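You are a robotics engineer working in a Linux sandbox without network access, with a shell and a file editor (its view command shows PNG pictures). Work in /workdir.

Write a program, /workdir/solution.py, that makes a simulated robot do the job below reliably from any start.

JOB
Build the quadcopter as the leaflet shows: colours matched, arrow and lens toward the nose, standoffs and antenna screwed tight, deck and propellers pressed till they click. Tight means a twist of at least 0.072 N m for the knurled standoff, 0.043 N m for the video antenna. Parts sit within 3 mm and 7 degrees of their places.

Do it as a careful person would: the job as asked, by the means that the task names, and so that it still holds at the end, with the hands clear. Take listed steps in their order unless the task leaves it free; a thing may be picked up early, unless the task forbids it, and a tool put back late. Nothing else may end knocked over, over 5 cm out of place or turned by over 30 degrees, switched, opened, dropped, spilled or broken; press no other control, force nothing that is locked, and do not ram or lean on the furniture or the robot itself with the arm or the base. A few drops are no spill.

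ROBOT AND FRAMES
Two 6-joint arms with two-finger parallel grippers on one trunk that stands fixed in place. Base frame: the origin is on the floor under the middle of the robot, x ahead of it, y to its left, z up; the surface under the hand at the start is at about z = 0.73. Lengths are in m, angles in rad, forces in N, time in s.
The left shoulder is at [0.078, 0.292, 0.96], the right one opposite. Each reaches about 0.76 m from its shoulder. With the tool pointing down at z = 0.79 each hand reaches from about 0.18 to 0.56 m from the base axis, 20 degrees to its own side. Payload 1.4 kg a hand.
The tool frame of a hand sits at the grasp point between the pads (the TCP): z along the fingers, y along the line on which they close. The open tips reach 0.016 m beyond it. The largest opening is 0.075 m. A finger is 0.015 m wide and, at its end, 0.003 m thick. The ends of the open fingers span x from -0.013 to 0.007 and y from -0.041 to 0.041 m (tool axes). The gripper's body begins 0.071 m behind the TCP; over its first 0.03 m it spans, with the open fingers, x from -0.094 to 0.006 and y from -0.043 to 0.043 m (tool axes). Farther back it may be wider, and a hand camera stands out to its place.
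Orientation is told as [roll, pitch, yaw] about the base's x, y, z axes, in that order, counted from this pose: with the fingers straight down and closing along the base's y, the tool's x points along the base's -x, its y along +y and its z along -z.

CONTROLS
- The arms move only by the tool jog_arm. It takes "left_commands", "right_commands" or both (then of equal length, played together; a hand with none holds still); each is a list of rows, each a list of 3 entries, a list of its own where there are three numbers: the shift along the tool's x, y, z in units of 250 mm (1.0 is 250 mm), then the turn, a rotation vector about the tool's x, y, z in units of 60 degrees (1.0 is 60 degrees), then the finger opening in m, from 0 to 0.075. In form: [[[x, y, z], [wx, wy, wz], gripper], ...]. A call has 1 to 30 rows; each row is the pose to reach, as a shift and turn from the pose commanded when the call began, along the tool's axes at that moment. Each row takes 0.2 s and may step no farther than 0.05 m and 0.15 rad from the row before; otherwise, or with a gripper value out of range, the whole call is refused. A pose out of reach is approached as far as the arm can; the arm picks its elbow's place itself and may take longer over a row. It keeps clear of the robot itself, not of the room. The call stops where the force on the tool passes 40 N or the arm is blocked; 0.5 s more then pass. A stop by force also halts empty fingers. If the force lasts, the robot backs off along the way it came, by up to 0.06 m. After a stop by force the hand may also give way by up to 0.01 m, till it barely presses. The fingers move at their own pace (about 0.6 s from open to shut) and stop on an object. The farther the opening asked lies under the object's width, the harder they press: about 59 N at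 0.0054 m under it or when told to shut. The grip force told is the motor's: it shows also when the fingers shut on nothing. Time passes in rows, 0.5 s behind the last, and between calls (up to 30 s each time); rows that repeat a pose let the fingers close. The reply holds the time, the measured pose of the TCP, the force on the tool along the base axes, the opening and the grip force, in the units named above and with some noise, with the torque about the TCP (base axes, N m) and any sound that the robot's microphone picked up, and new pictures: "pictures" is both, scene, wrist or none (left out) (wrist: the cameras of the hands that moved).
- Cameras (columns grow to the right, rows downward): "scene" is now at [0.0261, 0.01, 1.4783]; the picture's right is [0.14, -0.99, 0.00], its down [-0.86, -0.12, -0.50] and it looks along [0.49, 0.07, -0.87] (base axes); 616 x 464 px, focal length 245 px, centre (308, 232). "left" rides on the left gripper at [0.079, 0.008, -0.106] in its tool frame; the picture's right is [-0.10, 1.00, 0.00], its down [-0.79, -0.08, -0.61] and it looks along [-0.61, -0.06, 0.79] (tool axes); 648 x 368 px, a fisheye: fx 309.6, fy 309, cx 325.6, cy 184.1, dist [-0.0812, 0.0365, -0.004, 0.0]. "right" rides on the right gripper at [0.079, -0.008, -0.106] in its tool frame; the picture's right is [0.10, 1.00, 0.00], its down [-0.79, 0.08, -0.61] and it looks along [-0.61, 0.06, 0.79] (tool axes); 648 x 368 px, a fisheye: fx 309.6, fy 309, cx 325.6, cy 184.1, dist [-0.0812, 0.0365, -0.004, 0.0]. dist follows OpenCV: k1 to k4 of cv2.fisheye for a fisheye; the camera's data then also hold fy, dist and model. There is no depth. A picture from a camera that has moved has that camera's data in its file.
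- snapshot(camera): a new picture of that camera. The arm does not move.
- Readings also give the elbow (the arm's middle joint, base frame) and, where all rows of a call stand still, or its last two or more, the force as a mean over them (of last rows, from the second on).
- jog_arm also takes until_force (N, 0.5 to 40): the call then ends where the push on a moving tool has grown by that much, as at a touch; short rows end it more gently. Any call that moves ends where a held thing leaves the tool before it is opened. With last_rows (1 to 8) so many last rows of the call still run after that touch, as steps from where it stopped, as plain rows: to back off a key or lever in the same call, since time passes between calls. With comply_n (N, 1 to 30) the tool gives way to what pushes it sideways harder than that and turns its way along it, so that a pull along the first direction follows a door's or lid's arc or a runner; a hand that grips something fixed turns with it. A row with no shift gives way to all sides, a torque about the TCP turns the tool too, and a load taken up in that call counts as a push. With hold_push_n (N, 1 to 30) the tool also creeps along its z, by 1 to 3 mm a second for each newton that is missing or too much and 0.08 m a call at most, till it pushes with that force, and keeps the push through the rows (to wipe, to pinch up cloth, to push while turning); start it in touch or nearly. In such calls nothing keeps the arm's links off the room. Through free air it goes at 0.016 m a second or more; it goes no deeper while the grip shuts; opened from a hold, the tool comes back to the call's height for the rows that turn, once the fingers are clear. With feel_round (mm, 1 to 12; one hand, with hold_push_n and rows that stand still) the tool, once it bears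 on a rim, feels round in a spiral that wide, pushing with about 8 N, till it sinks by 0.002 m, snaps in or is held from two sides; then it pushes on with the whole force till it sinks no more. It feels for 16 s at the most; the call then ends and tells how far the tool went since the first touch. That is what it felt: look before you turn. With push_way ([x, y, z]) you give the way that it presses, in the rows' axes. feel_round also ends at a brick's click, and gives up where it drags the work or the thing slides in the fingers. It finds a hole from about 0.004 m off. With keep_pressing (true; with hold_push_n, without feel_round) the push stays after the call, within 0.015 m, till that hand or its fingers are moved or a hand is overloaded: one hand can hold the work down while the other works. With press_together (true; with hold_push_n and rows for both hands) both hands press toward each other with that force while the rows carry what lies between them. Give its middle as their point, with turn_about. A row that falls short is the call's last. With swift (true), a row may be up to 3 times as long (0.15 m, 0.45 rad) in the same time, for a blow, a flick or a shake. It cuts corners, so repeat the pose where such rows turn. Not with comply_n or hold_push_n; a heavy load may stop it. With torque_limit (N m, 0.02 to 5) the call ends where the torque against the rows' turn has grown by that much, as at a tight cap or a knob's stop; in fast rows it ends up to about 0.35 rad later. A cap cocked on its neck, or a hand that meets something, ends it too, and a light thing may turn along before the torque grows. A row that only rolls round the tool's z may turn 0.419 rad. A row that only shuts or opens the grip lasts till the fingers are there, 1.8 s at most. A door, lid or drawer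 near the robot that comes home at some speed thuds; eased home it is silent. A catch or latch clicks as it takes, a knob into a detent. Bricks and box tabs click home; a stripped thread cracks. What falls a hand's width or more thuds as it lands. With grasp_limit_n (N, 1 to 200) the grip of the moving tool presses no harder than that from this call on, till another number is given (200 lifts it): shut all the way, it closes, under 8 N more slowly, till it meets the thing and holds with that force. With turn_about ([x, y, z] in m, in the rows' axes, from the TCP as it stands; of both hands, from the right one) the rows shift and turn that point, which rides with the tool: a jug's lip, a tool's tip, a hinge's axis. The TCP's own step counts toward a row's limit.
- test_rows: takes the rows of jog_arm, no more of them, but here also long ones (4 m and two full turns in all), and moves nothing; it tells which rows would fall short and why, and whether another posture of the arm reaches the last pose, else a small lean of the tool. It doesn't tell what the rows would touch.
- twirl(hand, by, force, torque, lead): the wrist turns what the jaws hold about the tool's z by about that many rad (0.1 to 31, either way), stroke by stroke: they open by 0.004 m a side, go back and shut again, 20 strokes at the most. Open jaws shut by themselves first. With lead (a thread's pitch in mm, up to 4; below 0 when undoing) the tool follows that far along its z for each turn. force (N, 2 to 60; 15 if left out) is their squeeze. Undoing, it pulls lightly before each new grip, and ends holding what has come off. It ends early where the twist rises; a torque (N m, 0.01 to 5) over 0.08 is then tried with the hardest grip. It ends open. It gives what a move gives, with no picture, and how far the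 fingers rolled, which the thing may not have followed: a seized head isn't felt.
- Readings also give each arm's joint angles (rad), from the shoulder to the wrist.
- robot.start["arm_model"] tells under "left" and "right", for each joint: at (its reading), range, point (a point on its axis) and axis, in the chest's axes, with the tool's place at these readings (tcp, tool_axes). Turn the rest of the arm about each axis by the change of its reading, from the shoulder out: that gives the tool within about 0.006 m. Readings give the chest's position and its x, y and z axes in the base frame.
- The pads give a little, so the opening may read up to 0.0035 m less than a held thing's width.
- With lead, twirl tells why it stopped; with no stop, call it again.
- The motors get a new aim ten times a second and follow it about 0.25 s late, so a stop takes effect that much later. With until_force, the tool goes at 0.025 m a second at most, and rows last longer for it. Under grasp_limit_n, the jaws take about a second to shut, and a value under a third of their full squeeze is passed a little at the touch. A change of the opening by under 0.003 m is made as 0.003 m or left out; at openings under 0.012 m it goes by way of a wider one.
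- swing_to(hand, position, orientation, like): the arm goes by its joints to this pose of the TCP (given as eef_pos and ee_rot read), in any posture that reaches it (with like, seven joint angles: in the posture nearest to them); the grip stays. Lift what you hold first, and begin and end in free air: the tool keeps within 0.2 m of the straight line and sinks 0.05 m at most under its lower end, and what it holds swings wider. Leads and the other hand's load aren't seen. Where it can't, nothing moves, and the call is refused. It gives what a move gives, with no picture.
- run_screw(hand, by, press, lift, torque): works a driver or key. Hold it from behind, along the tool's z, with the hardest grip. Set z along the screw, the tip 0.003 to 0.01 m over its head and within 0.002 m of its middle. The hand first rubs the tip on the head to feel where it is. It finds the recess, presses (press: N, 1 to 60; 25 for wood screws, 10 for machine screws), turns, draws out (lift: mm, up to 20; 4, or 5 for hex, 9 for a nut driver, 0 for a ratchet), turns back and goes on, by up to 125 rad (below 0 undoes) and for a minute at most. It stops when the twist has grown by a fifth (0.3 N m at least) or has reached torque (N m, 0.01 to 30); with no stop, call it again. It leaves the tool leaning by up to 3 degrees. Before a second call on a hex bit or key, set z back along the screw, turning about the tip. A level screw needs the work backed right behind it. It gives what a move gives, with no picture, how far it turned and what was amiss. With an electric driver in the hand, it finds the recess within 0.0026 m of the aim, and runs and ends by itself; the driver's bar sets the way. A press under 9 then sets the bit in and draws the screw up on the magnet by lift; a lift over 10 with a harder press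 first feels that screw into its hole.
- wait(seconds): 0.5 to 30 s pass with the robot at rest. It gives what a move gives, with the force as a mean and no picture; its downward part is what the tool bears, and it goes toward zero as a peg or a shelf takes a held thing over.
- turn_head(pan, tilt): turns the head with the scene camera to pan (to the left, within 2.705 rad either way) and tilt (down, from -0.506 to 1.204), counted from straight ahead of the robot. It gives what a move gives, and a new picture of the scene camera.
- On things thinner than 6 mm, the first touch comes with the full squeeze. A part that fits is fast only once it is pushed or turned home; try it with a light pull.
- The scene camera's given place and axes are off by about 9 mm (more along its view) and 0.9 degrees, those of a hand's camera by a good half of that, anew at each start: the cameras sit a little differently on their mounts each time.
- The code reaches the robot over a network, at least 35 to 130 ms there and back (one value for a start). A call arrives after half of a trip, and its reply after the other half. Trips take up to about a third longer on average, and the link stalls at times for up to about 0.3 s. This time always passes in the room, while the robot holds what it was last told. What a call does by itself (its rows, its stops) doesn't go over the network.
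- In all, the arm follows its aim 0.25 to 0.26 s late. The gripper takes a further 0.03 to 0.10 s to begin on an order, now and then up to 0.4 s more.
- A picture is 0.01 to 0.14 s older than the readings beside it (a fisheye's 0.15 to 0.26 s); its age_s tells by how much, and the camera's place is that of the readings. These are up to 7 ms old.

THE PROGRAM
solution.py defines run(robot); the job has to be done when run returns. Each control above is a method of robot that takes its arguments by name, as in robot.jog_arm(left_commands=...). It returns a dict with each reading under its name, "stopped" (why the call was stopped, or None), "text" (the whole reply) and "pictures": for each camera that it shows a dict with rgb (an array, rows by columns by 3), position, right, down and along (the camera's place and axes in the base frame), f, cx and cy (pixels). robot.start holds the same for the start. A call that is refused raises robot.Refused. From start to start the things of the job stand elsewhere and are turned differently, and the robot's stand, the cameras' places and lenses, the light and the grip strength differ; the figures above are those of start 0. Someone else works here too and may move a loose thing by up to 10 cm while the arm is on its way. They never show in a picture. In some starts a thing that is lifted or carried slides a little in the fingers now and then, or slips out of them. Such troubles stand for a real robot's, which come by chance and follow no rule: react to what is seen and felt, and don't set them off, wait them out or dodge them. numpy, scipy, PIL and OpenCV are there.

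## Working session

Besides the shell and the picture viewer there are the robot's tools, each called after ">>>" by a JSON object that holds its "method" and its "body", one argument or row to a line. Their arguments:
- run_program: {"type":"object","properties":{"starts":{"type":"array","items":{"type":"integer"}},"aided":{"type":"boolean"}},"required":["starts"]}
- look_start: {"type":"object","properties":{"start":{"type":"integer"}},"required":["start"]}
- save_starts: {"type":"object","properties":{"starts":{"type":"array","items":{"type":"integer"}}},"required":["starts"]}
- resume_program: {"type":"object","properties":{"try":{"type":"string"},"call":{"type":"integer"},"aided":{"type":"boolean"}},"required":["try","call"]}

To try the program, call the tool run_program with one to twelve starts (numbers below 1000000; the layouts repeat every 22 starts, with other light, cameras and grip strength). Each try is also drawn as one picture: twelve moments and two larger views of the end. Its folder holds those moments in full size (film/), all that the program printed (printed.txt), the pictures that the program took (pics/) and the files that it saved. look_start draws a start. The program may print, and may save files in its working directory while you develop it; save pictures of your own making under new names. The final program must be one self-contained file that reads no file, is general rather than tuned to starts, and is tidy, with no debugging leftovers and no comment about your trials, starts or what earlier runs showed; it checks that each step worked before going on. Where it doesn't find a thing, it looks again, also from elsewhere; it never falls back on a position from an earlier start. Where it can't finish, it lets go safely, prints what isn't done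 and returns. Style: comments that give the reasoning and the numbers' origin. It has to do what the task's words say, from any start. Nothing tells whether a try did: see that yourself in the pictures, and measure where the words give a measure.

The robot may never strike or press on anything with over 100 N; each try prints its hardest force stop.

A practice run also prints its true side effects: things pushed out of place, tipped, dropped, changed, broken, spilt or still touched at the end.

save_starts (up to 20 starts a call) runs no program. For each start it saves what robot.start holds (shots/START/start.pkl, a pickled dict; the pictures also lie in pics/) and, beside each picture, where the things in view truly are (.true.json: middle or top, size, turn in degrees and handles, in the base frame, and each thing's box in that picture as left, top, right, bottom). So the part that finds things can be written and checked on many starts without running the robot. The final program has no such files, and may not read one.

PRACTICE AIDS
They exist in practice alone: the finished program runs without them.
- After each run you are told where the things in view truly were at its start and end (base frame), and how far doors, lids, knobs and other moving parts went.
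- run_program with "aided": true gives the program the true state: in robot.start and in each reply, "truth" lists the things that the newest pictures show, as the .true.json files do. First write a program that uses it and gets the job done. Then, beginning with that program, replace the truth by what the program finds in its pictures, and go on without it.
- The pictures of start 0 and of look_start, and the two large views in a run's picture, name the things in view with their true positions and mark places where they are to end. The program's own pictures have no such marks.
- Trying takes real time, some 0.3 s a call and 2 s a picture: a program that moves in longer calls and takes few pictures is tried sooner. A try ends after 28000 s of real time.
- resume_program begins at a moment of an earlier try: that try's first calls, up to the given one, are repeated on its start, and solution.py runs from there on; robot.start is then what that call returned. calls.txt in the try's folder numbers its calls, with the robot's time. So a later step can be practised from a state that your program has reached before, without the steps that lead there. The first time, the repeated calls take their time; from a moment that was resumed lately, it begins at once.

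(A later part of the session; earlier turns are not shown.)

View /workdir/v/a.png

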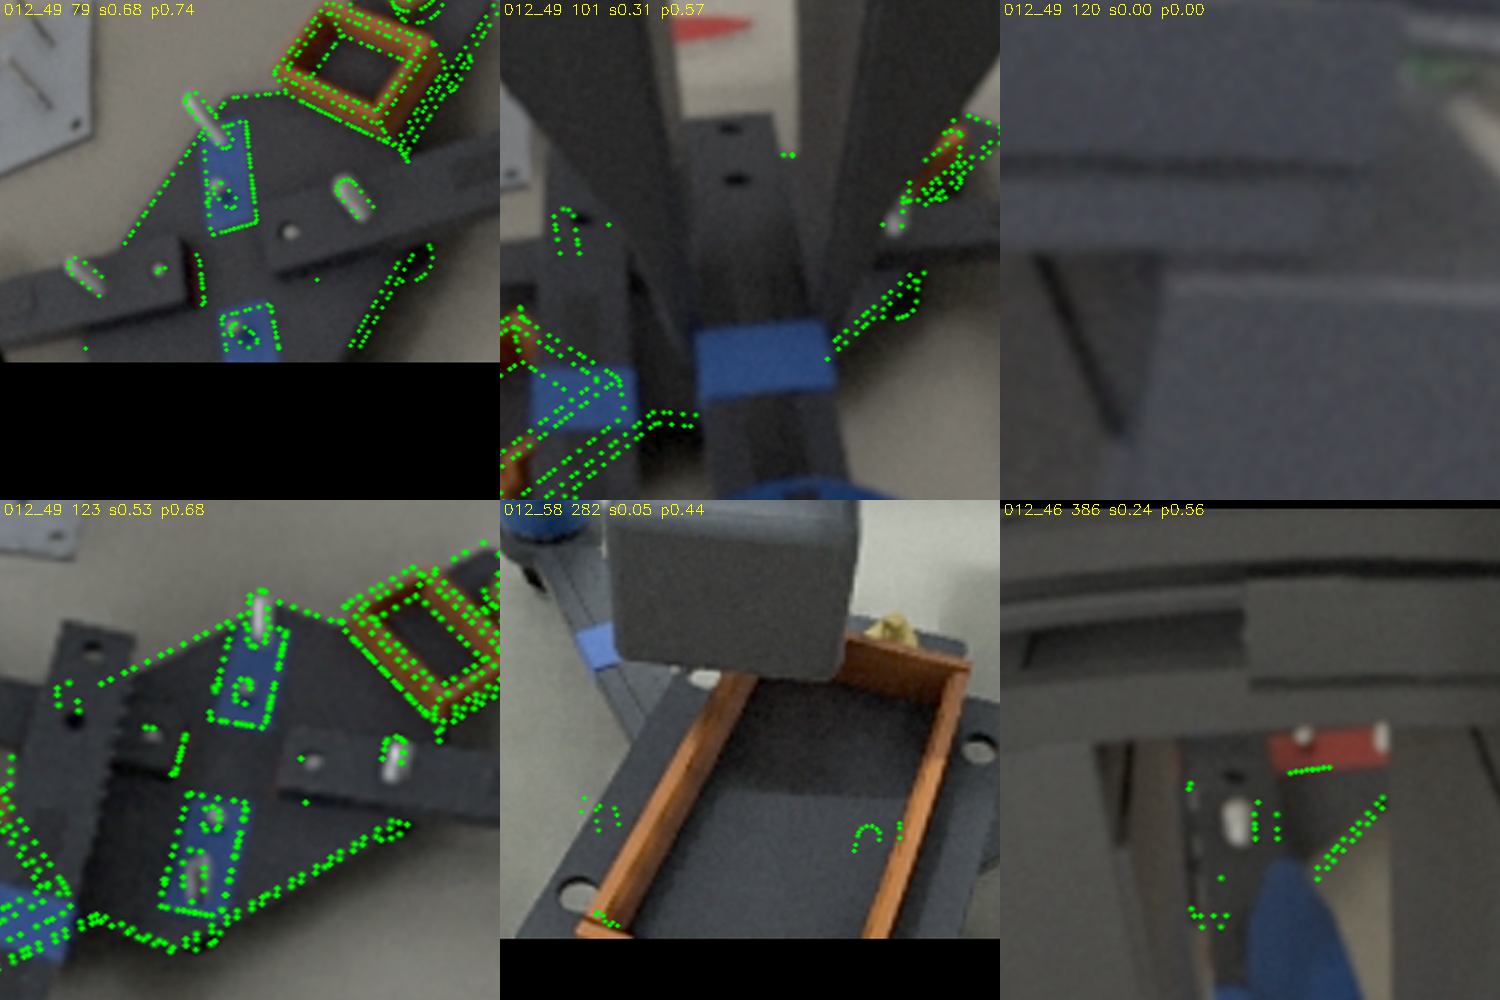

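```bash
cd /workdir && ./lg 012_58 250 270 260 | grep -v "look" | grep -v "fit frame"; ./lg 012_45 214 228 260| grep -E "press|SOUND|plan|off|sits"; ./lg 012_46 343 387 260| grep -v "look"; ./lg 012_57 178 203 260| grep -E "press|SOUND|plan|off|sits"
```

```text
250 fit deck q0.83 n467 [0.3 -1.9 1.5][0.5 -0.1 0.0]
254 picked, gap 35.9 of 37.6
257 fit deck q0.60 n427 [-0.9 -0.0 1.2][-0.0 -0.4 0.1]
257 off seat [0.5 0.9 20.1][-0.4 0.2 -0.6]
259 hop 0 aim [0.0 0.0] landed [0.5 -0.1 -4.7]
260 fit deck q0.58 n423 [-0.1 0.0 0.2][-0.0 -0.0 0.0]
260 off seat [0.0 1.0 1.2][-0.1 -0.3 -0.0]
261 press 6 [0.1 1.4 0.7][0.2 -0.2 0.0] F [0.4 -0.9 6.0] [-0.07 0.12 0.01] dq [-1.4 0.1 3.7 -6.3 -5.2 -0.0] lag [0.0 0.0 0.0 0.0 0.0 0.0] right joints allow a turn about the tool's z of: [2.793, -1.396]["right joints allow a turn about the tool's z of"]
262 press 12 [-1.0 2.3 -0.2][0.9 -0.1 0.1] F [-0.6 -2.6 10.4] [-0.07 0.03 0.03] dq [-2.4 -4.3 19.9 -25.6 -15.4 1.3] lag [0.0 0.0 0.0 0.0 0.0 0.0] right joints allow a turn about the tool's z of: [2.793, -1.396]["right joints allow a turn about the tool's z of"
263 SOUND heard: snap
263 press 18 [-1.3 2.1 -1.8][1.2 0.1 0.1] F [-2.2 -5.5 15.6] [-0.11 0.04 0.11] dq [-4.6 -4.1 28.0 -35.4 -22.0 2.9] lag [0.0 0.0 0.0 0.0 0.0 0.0] right joints allow a turn about the tool's z of: [2.793, -1.396] / heard: snap["right joints allow a turn about the
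264 press 24 [-1.3 2.4 -2.3][1.8 0.1 0.0] F [-3.5 -8.0 21.3] [-0.07 0.04 0.16] dq [-6.8 -8.6 42.2 -53.0 -29.0 5.0] lag [0.0 0.0 0.0 0.0 0.0 0.0] right joints allow a turn about the tool's z of: [2.793, -1.396]["right joints allow a turn about the tool's z of"]
265 press 30 [-1.5 2.9 -4.1][2.1 0.6 -0.1] F [-7.2 -12.7 27.1] [-0.07 -0.14 0.12] dq [-9.3 -2.8 41.1 -57.0 -38.3 8.2] lag [0.0 0.0 0.0 0.0 0.0 0.0] right joints allow a turn about the tool's z of: [2.793, -1.396]["right joints allow a turn about the tool's z o
266 fit deck q0.52 n413 SHIFT [0.4 -0.0 -0.3][0.2 2.7 -0.1]
266 fit deck q0.52 n411 SHIFT [0.4 -0.0 -0.4][0.2 2.8 -0.1]
266 off seat [0.2 4.2 -2.9][-0.7 0.4 -0.3]
270 fit deck q0.52 n434 [0.8 0.2 -3.6][0.0 0.2 -0.2]
270 fit deck q0.52 n433 [0.8 0.2 -3.6][0.0 0.2 -0.2]
270 sits [0.1 1.9 -0.6][-1.0 0.3 -0.1]
270 fit deck q0.52 n435 [-0.5 -0.1 0.3][-0.1 0.6 0.2]
270 STEP battery
270 plan battery [344 -269 744] right lean 22 cost 3.2 to 0 [408 112 786] pad [-0.0 -6.5 21.5]
214 off seat [1.3 -0.1 25.7][-0.5 -0.1 0.4]
217 off seat [0.2 0.4 1.6][-0.2 0.0 0.3]
218 press 6 [1.2 0.3 0.2][-0.5 -0.1 0.2] F [0.0 -0.4 6.5] [-0.07 0.00 -0.02] dq [0.5 6.2 -5.3 1.0 5.8 2.1] lag [-0.5 30.6 21.2 -45.0 18.7 -1.5] right joints allow a turn about the tool's z of: [1.396, -2.793]["right joints allow a turn about the tool's z of"]
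219 press 12 [1.4 0.2 -0.4][-0.5 -0.2 0.1] F [0.2 0.3 13.5] [-0.05 0.04 -0.02] dq [0.7 6.3 -3.5 -2.3 7.3 4.1] lag [-0.7 55.7 32.1 -80.9 37.2 -2.9] right joints allow a turn about the tool's z of: [1.396, -2.793]["right joints allow a turn about the tool's z of
220 SOUND heard: snap
220 press 18 [1.7 0.2 -1.8][-0.6 -0.4 0.0] F [3.1 1.6 18.3] [-0.19 0.35 -0.01] dq [0.9 7.6 -0.3 -8.6 9.1 6.1] lag [-0.9 79.4 40.8 -113.9 55.4 -4.4] right joints allow a turn about the tool's z of: [1.396, -2.793] / heard: snap["right joints allow a turn about 
221 press 24 [2.0 -0.2 -2.3][-0.6 -0.5 0.0] F [0.7 1.2 24.2] [-0.12 0.11 -0.01] dq [0.3 7.7 1.5 -10.9 10.9 6.1] lag [-0.3 104.4 51.0 -150.7 73.3 -3.9] right joints allow a turn about the tool's z of: [1.396, -2.793]["right joints allow a turn about the tool's 
222 press 30 [1.6 -1.0 -3.8][-0.7 -0.3 -0.0] F [-0.9 0.2 29.3] [-0.17 0.07 -0.01] dq [-0.2 10.7 3.6 -12.9 11.1 6.1] lag [0.2 126.4 60.7 -188.4 91.4 -3.5] right joints allow a turn about the tool's z of: [1.396, -2.793]["right joints allow a turn about the tool
223 off seat [1.1 0.9 -2.6][-0.9 -0.1 0.1]
228 sits [0.3 1.0 1.9][-2.7 0.4 -0.6]
228 plan battery [417 -341 743] right lean 8 cost 1.8 to 0 [299 -39 786] pad [-2.8 0.0 21.5]
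343 STEP blue propeller
343 plan blue propeller [414 273 739] left lean 8 cost 3.5 to 2 [238 15 771] pad [0.0 -0.0 9.3]
347 fit blue propeller q0.72 n160 [0.0 0.2 -0.0][0.0 -0.0 0.1]
351 picked, gap 13.2 of 13.1
354 fit blue propeller q0.24 n154 [0.0 0.0 0.0][0.0 0.0 0.0]
354 fit blue propeller q0.32 n153 [0.0 0.0 0.0][0.0 0.0 0.0]
354 fit blue propeller q0.22 n146 [0.0 0.0 0.0][0.0 0.0 0.0]
354 fit blue propeller q0.28 n149 [0.0 0.0 0.0][0.0 0.0 0.0]
354 fit blue propeller q0.44 n104 [0.0 0.0 0.0][0.0 0.0 0.0]
354 fit blue propeller q0.28 n172 [0.0 0.0 0.0][0.0 0.0 0.0]
354 fit blue propeller q0.41 n121 [0.0 0.0 0.0][0.0 0.0 0.0]
354 fit blue propeller q0.30 n155 [0.0 0.0 0.0][0.0 0.0 0.0]
354 TROUBLE the blue propeller isn't in the fingers as it was
354 STEP blue propeller
357 plan blue propeller [267 441 739] left lean 7 cost 3.5 to 2 [238 15 771] pad [0.0 0.0 9.3]
360 fit blue propeller q0.75 n176 [-0.0 0.5 -0.6][0.1 0.1 -0.3]
364 picked, gap 13.6 of 13.1
367 fit blue propeller q0.68 n179 [-1.0 0.0 -1.4][2.0 0.4 -0.3]
367 fit frame q0.53 n113 [0.5 -2.4 1.8][0.1 0.3 0.1]
367 fit frame q0.53 n113 [0.5 -2.4 1.8][0.1 0.3 0.1]
367 fit blue arm q0.59 n60 SHIFT [0.9 -0.2 -0.3][-0.0 0.0 1.5]
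367 off seat [-3.0 1.3 29.0][-0.9 1.8 1.9]
369 hop 0 aim [0.0 0.0] landed [-1.9 3.9 -0.4]
371 hop 1 aim [0.0 0.0] landed [-1.4 3.0 -0.4]
373 fit blue propeller q0.66 n190 [0.1 -0.0 -0.3][0.3 0.1 0.1]
373 fit frame q0.68 n63 SHIFT [-1.3 -1.5 -0.1][-0.1 0.0 0.0]
373 fit blue arm q0.54 n96 [0.6 -0.2 -0.3][-0.1 -0.1 0.3]
373 off seat [-2.2 4.4 9.3][0.3 1.1 0.1]
374 hop 2 aim [0.0 0.0] landed [-1.5 3.0 -0.3]
376 hop 3 aim [0.0 0.0] landed [-1.2 0.7 -5.5]
377 fit blue propeller q0.65 n190 [0.0 0.0 -0.1][0.0 0.1 -0.0]
377 fit frame q0.61 n89 [0.1 0.1 0.5][-0.1 0.1 -0.1]
377 fit blue arm q0.56 n94 [0.3 -0.2 -0.2][0.1 -0.1 0.0]
377 off seat [-0.9 0.5 2.9][-0.1 0.2 -0.2]
378 press 6 [-0.9 -0.7 1.4][-0.2 0.2 -0.2] F [-0.6 1.3 5.6] [-0.06 0.00 0.00] dq [1.2 4.2 -1.4 -5.2 -1.5 0.9] lag [0.0 0.0 0.0 0.0 0.0 0.0] left joints allow a turn about the tool's z of: [1.222, -1.92] / stops so far: 2["left joints allow a turn about the too
379 press 12 [-1.4 -0.6 0.4][-0.1 0.2 -0.3] F [-0.5 1.5 10.9] [-0.05 0.00 -0.09] dq [2.4 7.1 -1.2 -6.3 -1.2 0.8] lag [0.0 0.0 0.0 0.0 0.0 0.0] left joints allow a turn about the tool's z of: [1.222, -1.92] / stops so far: 2["left joints allow a turn about the 
380 SOUND heard: snap
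380 press 18 [-1.4 -1.3 -1.5][0.4 0.6 -0.3] F [-0.5 1.3 16.2] [-0.15 -0.12 -0.02] dq [3.4 23.4 -18.6 6.2 -1.7 0.9] lag [0.0 0.0 0.0 0.0 0.0 0.0] left joints allow a turn about the tool's z of: [1.222, -0.524] / heard: snap / stops so far: 2["left joints allow 
381 press 24 [-1.4 -1.6 -2.5][0.7 0.9 -0.3] F [-0.3 1.4 22.0] [-0.19 -0.10 0.03] dq [2.9 32.4 -28.0 13.2 -3.4 0.9] lag [0.0 0.0 0.0 0.0 0.0 0.0] left joints allow a turn about the tool's z of: [1.222, -0.175] / stops so far: 2["left joints allow a turn about t
382 press 30 [-1.7 -1.6 -3.2][1.2 1.1 -0.2] F [-0.1 1.3 27.8] [-0.23 -0.10 0.01] dq [3.7 43.7 -41.6 26.3 -2.8 2.7] lag [0.0 0.0 0.0 0.0 0.0 0.0] left joints allow a turn about the tool's z of: [1.222, -0.175] / stops so far: 2["left joints allow a turn about t
383 fit blue propeller q0.66 n180 [-0.0 -0.0 -0.1][0.0 -0.3 -0.0]
383 fit frame q0.46 n63 SHIFT [-1.1 0.4 -0.0][0.4 0.1 -2.6]
383 fit frame q0.47 n63 [0.0 0.0 0.0][0.0 0.0 0.0]
383 fit blue arm q0.55 n95 SHIFT [1.0 -0.4 0.3][-0.3 -0.2 1.8]
383 off seat [-0.4 -0.4 -2.6][1.1 1.1 -1.0]
387 fit frame q0.36 n79 [0.0 0.0 0.0][0.0 0.0 0.0]
387 fit frame q0.21 n117 [0.0 0.0 0.0][0.0 0.0 0.0]
387 TROUBLE the frame isn't where it was
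178 plan deck [590 33 736] left lean 30 cost 3.1 to 1 [427 170 783] pad [4.0 0.0 12.0]
189 off seat [-1.1 0.3 27.1][-0.8 -1.2 0.3]
192 off seat [-2.1 1.9 -1.2][0.4 0.6 0.2]
193 press 6 [-25.2 10.4 -20.8][2.0 5.7 0.1] F [1.0 0.6 1.3] [-0.01 0.01 0.00] dq [-2.2 33.7 18.7 41.6 -7.0 -2.0] lag [2.2 5.7 5.8 7.7 1.7 1.7] left joints allow a turn about the tool's z of: [2.269, -1.92]["left joints allow a turn about the tool's z of"]
194 press 12 [-26.1 9.0 -21.7][1.8 5.7 0.1] F [-0.3 -0.2 8.1] [-0.23 -0.01 -0.02] dq [1.8 34.3 23.0 35.5 -6.9 3.0] lag [-1.8 29.1 18.0 30.0 -3.2 -0.3] left joints allow a turn about the tool's z of: [2.269, -1.92]["left joints allow a turn about the tool's z o
195 press 18 [-26.9 9.6 -22.7][1.6 6.0 0.3] F [-1.1 0.6 10.9] [-0.32 -0.05 -0.05] dq [-1.8 36.8 23.6 36.4 -12.2 5.1] lag [1.8 52.3 35.2 59.3 0.6 -2.7] left joints allow a turn about the tool's z of: [2.269, -1.92]["left joints allow a turn about the tool's z o
196 press 24 [-28.7 9.3 -24.5][1.3 6.4 0.4] F [-1.2 2.0 16.8] [-0.44 -0.14 -0.02] dq [-3.2 39.7 27.2 34.2 -18.9 9.0] lag [3.2 74.8 49.3 89.8 3.3 -5.2] left joints allow a turn about the tool's z of: [2.269, -1.92]["left joints allow a turn about the tool's z o
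197 press 30 [-31.4 10.1 -27.7][1.4 6.7 0.4] F [-0.2 0.3 21.1] [-0.30 -0.24 0.01] dq [-2.6 45.2 34.4 28.9 -19.2 9.0] lag [2.6 94.4 59.4 120.6 2.6 -5.3] left joints allow a turn about the tool's z of: [2.269, -1.92]["left joints allow a turn about the tool's z 
198 off seat [-23.7 10.0 -25.4][-0.9 -3.6 0.3]
203 plan battery [667 -306 743] right lean 30 cost 7.5 to None [300 179 730] pad [0.0 0.0 14.7]
```

```bash
cd /workdir; wc -l src/*.py
```

```text
    97 src/a0_base.py
    31 src/aa_paint.py
   100 src/b_solid.py
   137 src/c_parts.py
   131 src/d_arm.py
   183 src/e_belief.py
   267 src/f_see.py
   152 src/g_find.py
   122 src/h_ground.py
    99 src/i_grips.py
   258 src/j_world.py
   207 src/k_plan.py
   159 src/l_drive.py
   192 src/m_handle.py
   134 src/n_build.py
  2269 total
```

```bash
cd /workdir; cat src/a0_base.py src/aa_paint.py src/b_solid.py
```

```text
from functools import cached_property, lru_cache, partial

import cv2
import numpy as np
from scipy.linalg import block_diag
from scipy.spatial import ConvexHull
from scipy.spatial.transform import Rotation

MM = 1e-3
DEG = np.pi / 180
UP = np.array([0.0, 0.0, 1.0])


# ---------------------------------------------------------------------------
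# Poses are 4 x 4 matrices, in metres. Most functions also take stacks of them.
# ---------------------------------------------------------------------------

def rot(axis, a):
    R, i, j = np.zeros(np.shape(a) + (3, 3)), (axis + 1) % 3, (axis + 2) % 3
    R[..., axis, axis] = 1
    R[..., i, i] = R[..., j, j] = np.cos(a)
    R[..., j, i], R[..., i, j] = np.sin(a), -np.sin(a)
    return R


rot_x, rot_y, rot_z = (partial(rot, axis) for axis in range(3))


def rot_of(vector):
    return cv2.Rodrigues(np.asarray(vector, float))[0]


def vector_of(R):
    return Rotation.from_matrix(R).as_rotvec()


def pose(R=None, p=(0, 0, 0)):
    R = np.eye(3) if R is None else R
    T = np.zeros(np.broadcast_shapes(R.shape[:-2], np.shape(p)[:-1]) + (4, 4))
    T[..., :3, :3], T[..., :3, 3], T[..., 3, 3] = R, p, 1
    return T


def inv(T):
    return pose(T[:3, :3].T, -T[:3, :3].T @ T[:3, 3])


def apply(T, points):
    return np.asarray(points, float) @ T[:3, :3].T + T[:3, 3]


def shifted(T, by):
    return pose(T[..., :3, :3], T[..., :3, 3] + by)


def raised(T, by):
    return shifted(T, np.multiply.outer(by, UP))


def moved(T, step):
    """T shifted by step[:3] and turned about its own origin by step[3:]."""
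    return pose(rot_of(step[3:]) @ T[..., :3, :3], T[..., :3, 3] + step[:3])


def step_between(A, B):
    """The step that moved() needs to get from A to B."""
    return np.r_[B[:3, 3] - A[:3, 3], vector_of(B[:3, :3] @ A[:3, :3].T)]


def norm(v):
    return float(np.linalg.norm(v))


def unit(v):
    return v / np.maximum(np.linalg.norm(v, axis=-1, keepdims=True), 1e-12)


def distances(A, B):
    """From each of the points A to each of the points B."""
    return np.sqrt(sum((A[..., :, None, k] - B[..., None, :, k]) ** 2 for k in range(A.shape[-1])))


def wrap(a):
    return (a + np.pi) % (2 * np.pi) - np.pi


def yaw_of(T):
    return np.arctan2(T[1, 0] - T[0, 1], T[0, 0] + T[1, 1])


def angle_between(a, b):
    return float(np.arctan2(norm(np.cross(a, b)), np.dot(a, b)))


def swing(a, b):
    """The least rotation that takes the direction a to b."""
    return rot_of(unit(np.cross(a, b)) * angle_between(a, b))


# ---------------------------------------------------------------------------
# Colours relative to the table's: log brightness of upper and of side faces and
# its spread; hue as red - green and green - blue, and its spread along and across.
# ---------------------------------------------------------------------------

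PAINTS = {
    "table": (0.05, -0.25, 0.10, 0.000, 0.000, 0.020, 0.020),
    "black": (-0.86, -1.06, 0.21, -0.020, -0.090, 0.045, 0.030),
    "orange": (-0.35, -0.66, 0.22, 0.470, 0.280, 0.130, 0.035),
    "red": (-0.47, -0.80, 0.22, 0.660, -0.005, 0.180, 0.035),
    "blue": (-0.33, -0.67, 0.20, -0.220, -0.590, 0.140, 0.030),
    "steel": (-0.05, -0.30, 0.35, -0.020, -0.090, 0.070, 0.090),
    "brass": (-0.20, -0.40, 0.22, 0.170, 0.420, 0.090, 0.020),
    "grey": (-0.02, -0.25, 0.11, -0.050, -0.116, 0.022, 0.012),
    "green": (-0.62, -0.75, 0.18, -0.360, 0.200, 0.110, 0.050),
    "purple": (-0.29, -0.60, 0.17, 0.105, -0.560, 0.140, 0.022),
    "white": (0.36, -0.10, 0.13, -0.032, -0.078, 0.020, 0.012),
    "yellow": (-0.10, -0.35, 0.18, 0.150, 0.550, 0.100, 0.020),
    "teal": (-0.29, -0.45, 0.18, -0.460, 0.035, 0.110, 0.030),
    "hole": (-1.00, -1.50, 0.30, -0.010, -0.030, 0.050, 0.035),
    "finger": (-0.85, -1.05, 0.28, -0.025, -0.070, 0.040, 0.020),
    "slate": (-0.50, -0.74, 0.22, -0.050, 0.010, 0.060, 0.050),
    "chip": (-0.98, -1.00, 0.20, -0.250, 0.090, 0.120, 0.040),
    "pad": (-0.30, -0.40, 0.18, -0.010, 0.310, 0.070, 0.080),
    "pack": (-0.52, -0.88, 0.14, -0.023, -0.065, 0.036, 0.016),
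    "print": (0.32, 0.05, 0.18, -0.026, -0.048, 0.022, 0.012),
    "label": (0.48, 0.20, 0.16, -0.034, -0.125, 0.050, 0.025),
}
PAINT_NO = {name: i for i, name in enumerate(PAINTS)}


# ---------------------------------------------------------------------------
# Shapes: unions of convex solids, given in mm, that rays can be cast at.
# ---------------------------------------------------------------------------

def prism(outline, z0, z1, paint):
    return np.array([(x, y, z) for z in (z0, z1) for x, y in outline], float), paint


def box(x0, x1, y0, y1, z0, z1, paint):
    return prism([(x0, y0), (x1, y0), (x1, y1), (x0, y1)], z0, z1, paint)


def lathe(x, y, profile, paint, n=16):
    """An upright round solid from (radius, z) pairs, as wide on average as the true circle."""
    a = (np.arange(n) + 0.5) * 2 * np.pi / n
    k = np.pi / n / np.sin(np.pi / n)
    return np.array([(x + k * r * np.cos(t), y + k * r * np.sin(t), z) for r, z in profile for t in a]), paint


def rod(x, y, r, z0, z1, paint, n=16):
    return lathe(x, y, [(r, z0), (r, z1)], paint, n)


def turned(solid, R, shift=(0, 0, 0)):
    return solid[0] @ R.T + shift, solid[1]


def fence(x, y0, y1, wall, z0, z1, paint):
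    """Four walls round the floor from -x to x and from y0 to y1."""
    return [box(-x - wall, -x, y0 - wall, y1 + wall, z0, z1, paint),
            box(x, x + wall, y0 - wall, y1 + wall, z0, z1, paint),
            box(-x, x, y0 - wall, y0, z0, z1, paint), box(-x, x, y1, y1 + wall, z0, z1, paint)]


class Shape:
    """Planes for ray casting, and points along the edges for fitting to pictures."""

    def __init__(self, solids, spacing=1.2):
        self.solids = solids
        faces, ends, sides, part, first = [], [], [], [], 0
        for points, _ in solids:
            hull = ConvexHull(points)
            eq = hull.equations
            face = (np.abs(eq[:, None] - eq[None]).max(axis=2) < 1e-5).argmax(axis=1)
            faces.append(eq[np.unique(face)] * [1, 1, 1, MM])
            for i, others in enumerate(hull.neighbors):
                for k, j in enumerate(others):
                    if i < j and face[i] != face[j]:
                        a, b = np.delete(hull.simplices[i], k)
                        n = int(np.ceil(norm(points[a] - points[b]) / spacing - 0.2))
                        ends += [(first + a, first + b)] * n
                        sides += [(eq[i, :3], eq[j, :3])] * n
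                        part += list((np.arange(n) + 0.5) / max(n, 1))
            first += len(points)
        self.corners = np.vstack([p for p, _ in solids]) * MM
        self.ends, self.part, self.sides = np.array(ends), np.array(part)[:, None], np.array(sides)
        # Any share of the points, taken by rank, lies evenly along the edges.
        self.spacing, self.rank = spacing * MM, np.arange(len(ends)) * 0.618034 % 1
        a, b = self.corners[self.ends[:, 0]], self.corners[self.ends[:, 1]]
        self.points, self.tangents = a + (b - a) * self.part, unit(b - a)
        self.sharp = (self.sides[:, 0] * self.sides[:, 1]).sum(axis=1) < np.cos(50 * DEG)
        self.faces = faces
        owner = np.repeat(np.arange(len(solids)), [len(p) for p, _ in solids])
        self.hulls = [np.vstack([self.corners[owner == k], self.points[(owner[self.ends[:, 0]] == k) & (self.rank < 0.06)]])
                      for k in range(len(solids))]
        self.paint = np.array([PAINT_NO[c] for _, c in solids])
        self.middles = np.array([(p.min(axis=0) + p.max(axis=0)) / 2 for p, _ in solids]) * MM
        self.radii = np.array([np.linalg.norm(p * MM - m, axis=1).max() for (p, _), m in zip(solids, self.middles)])
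        self.low, self.high = self.corners.min(axis=0), self.corners.max(axis=0)
        self.middle = (self.low + self.high) / 2
        self.radius = np.linalg.norm(self.corners - self.middle, axis=1).max()

    def cast(self, origin, rays, depth, paint, normal, R):
        """Enters the hits that are nearer than depth; R turns the normals into the caller's axes."""
        to = self.middles - origin
        along = rays @ to.T
        near = (along ** 2 > (to ** 2).sum(axis=1) - self.radii ** 2) & (along > -self.radii)
        for k in np.flatnonzero(near.any(axis=0)):
            i = np.flatnonzero(near[:, k])
            planes = self.faces[k]
            slope = rays[i] @ planes[:, :3].T
            t = -(planes[:, :3] @ origin + planes[:, 3]) / np.where(slope == 0, 1e-12, slope)
            enter = np.where(slope < 0, t, -np.inf)
            face = enter.argmax(axis=1)
            enter = enter.max(axis=1)
            hit = (enter < np.where(slope < 0, np.inf, t).min(axis=1)) & (enter > 0) & (enter < depth[i])
            i = i[hit]
            depth[i], paint[i], normal[i] = enter[hit], self.paint[k], planes[face[hit], :3] @ R.T


def cast(things, origin, rays):
    """Depth, paint and normal of what the rays hit first among things, a list of (shape, pose)."""
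    depth, paint, normal = np.full(len(rays), 9.0), np.zeros(len(rays), int), np.zeros((len(rays), 3))
    for shape, T in things:
        to = apply(T, shape.middle) - origin
        if ((rays @ to) ** 2 > to @ to - shape.radius ** 2).any():
            shape.cast(apply(inv(T), origin), rays @ T[:3, :3], depth, paint, normal, T[:3, :3])
    return depth, paint, normal
```

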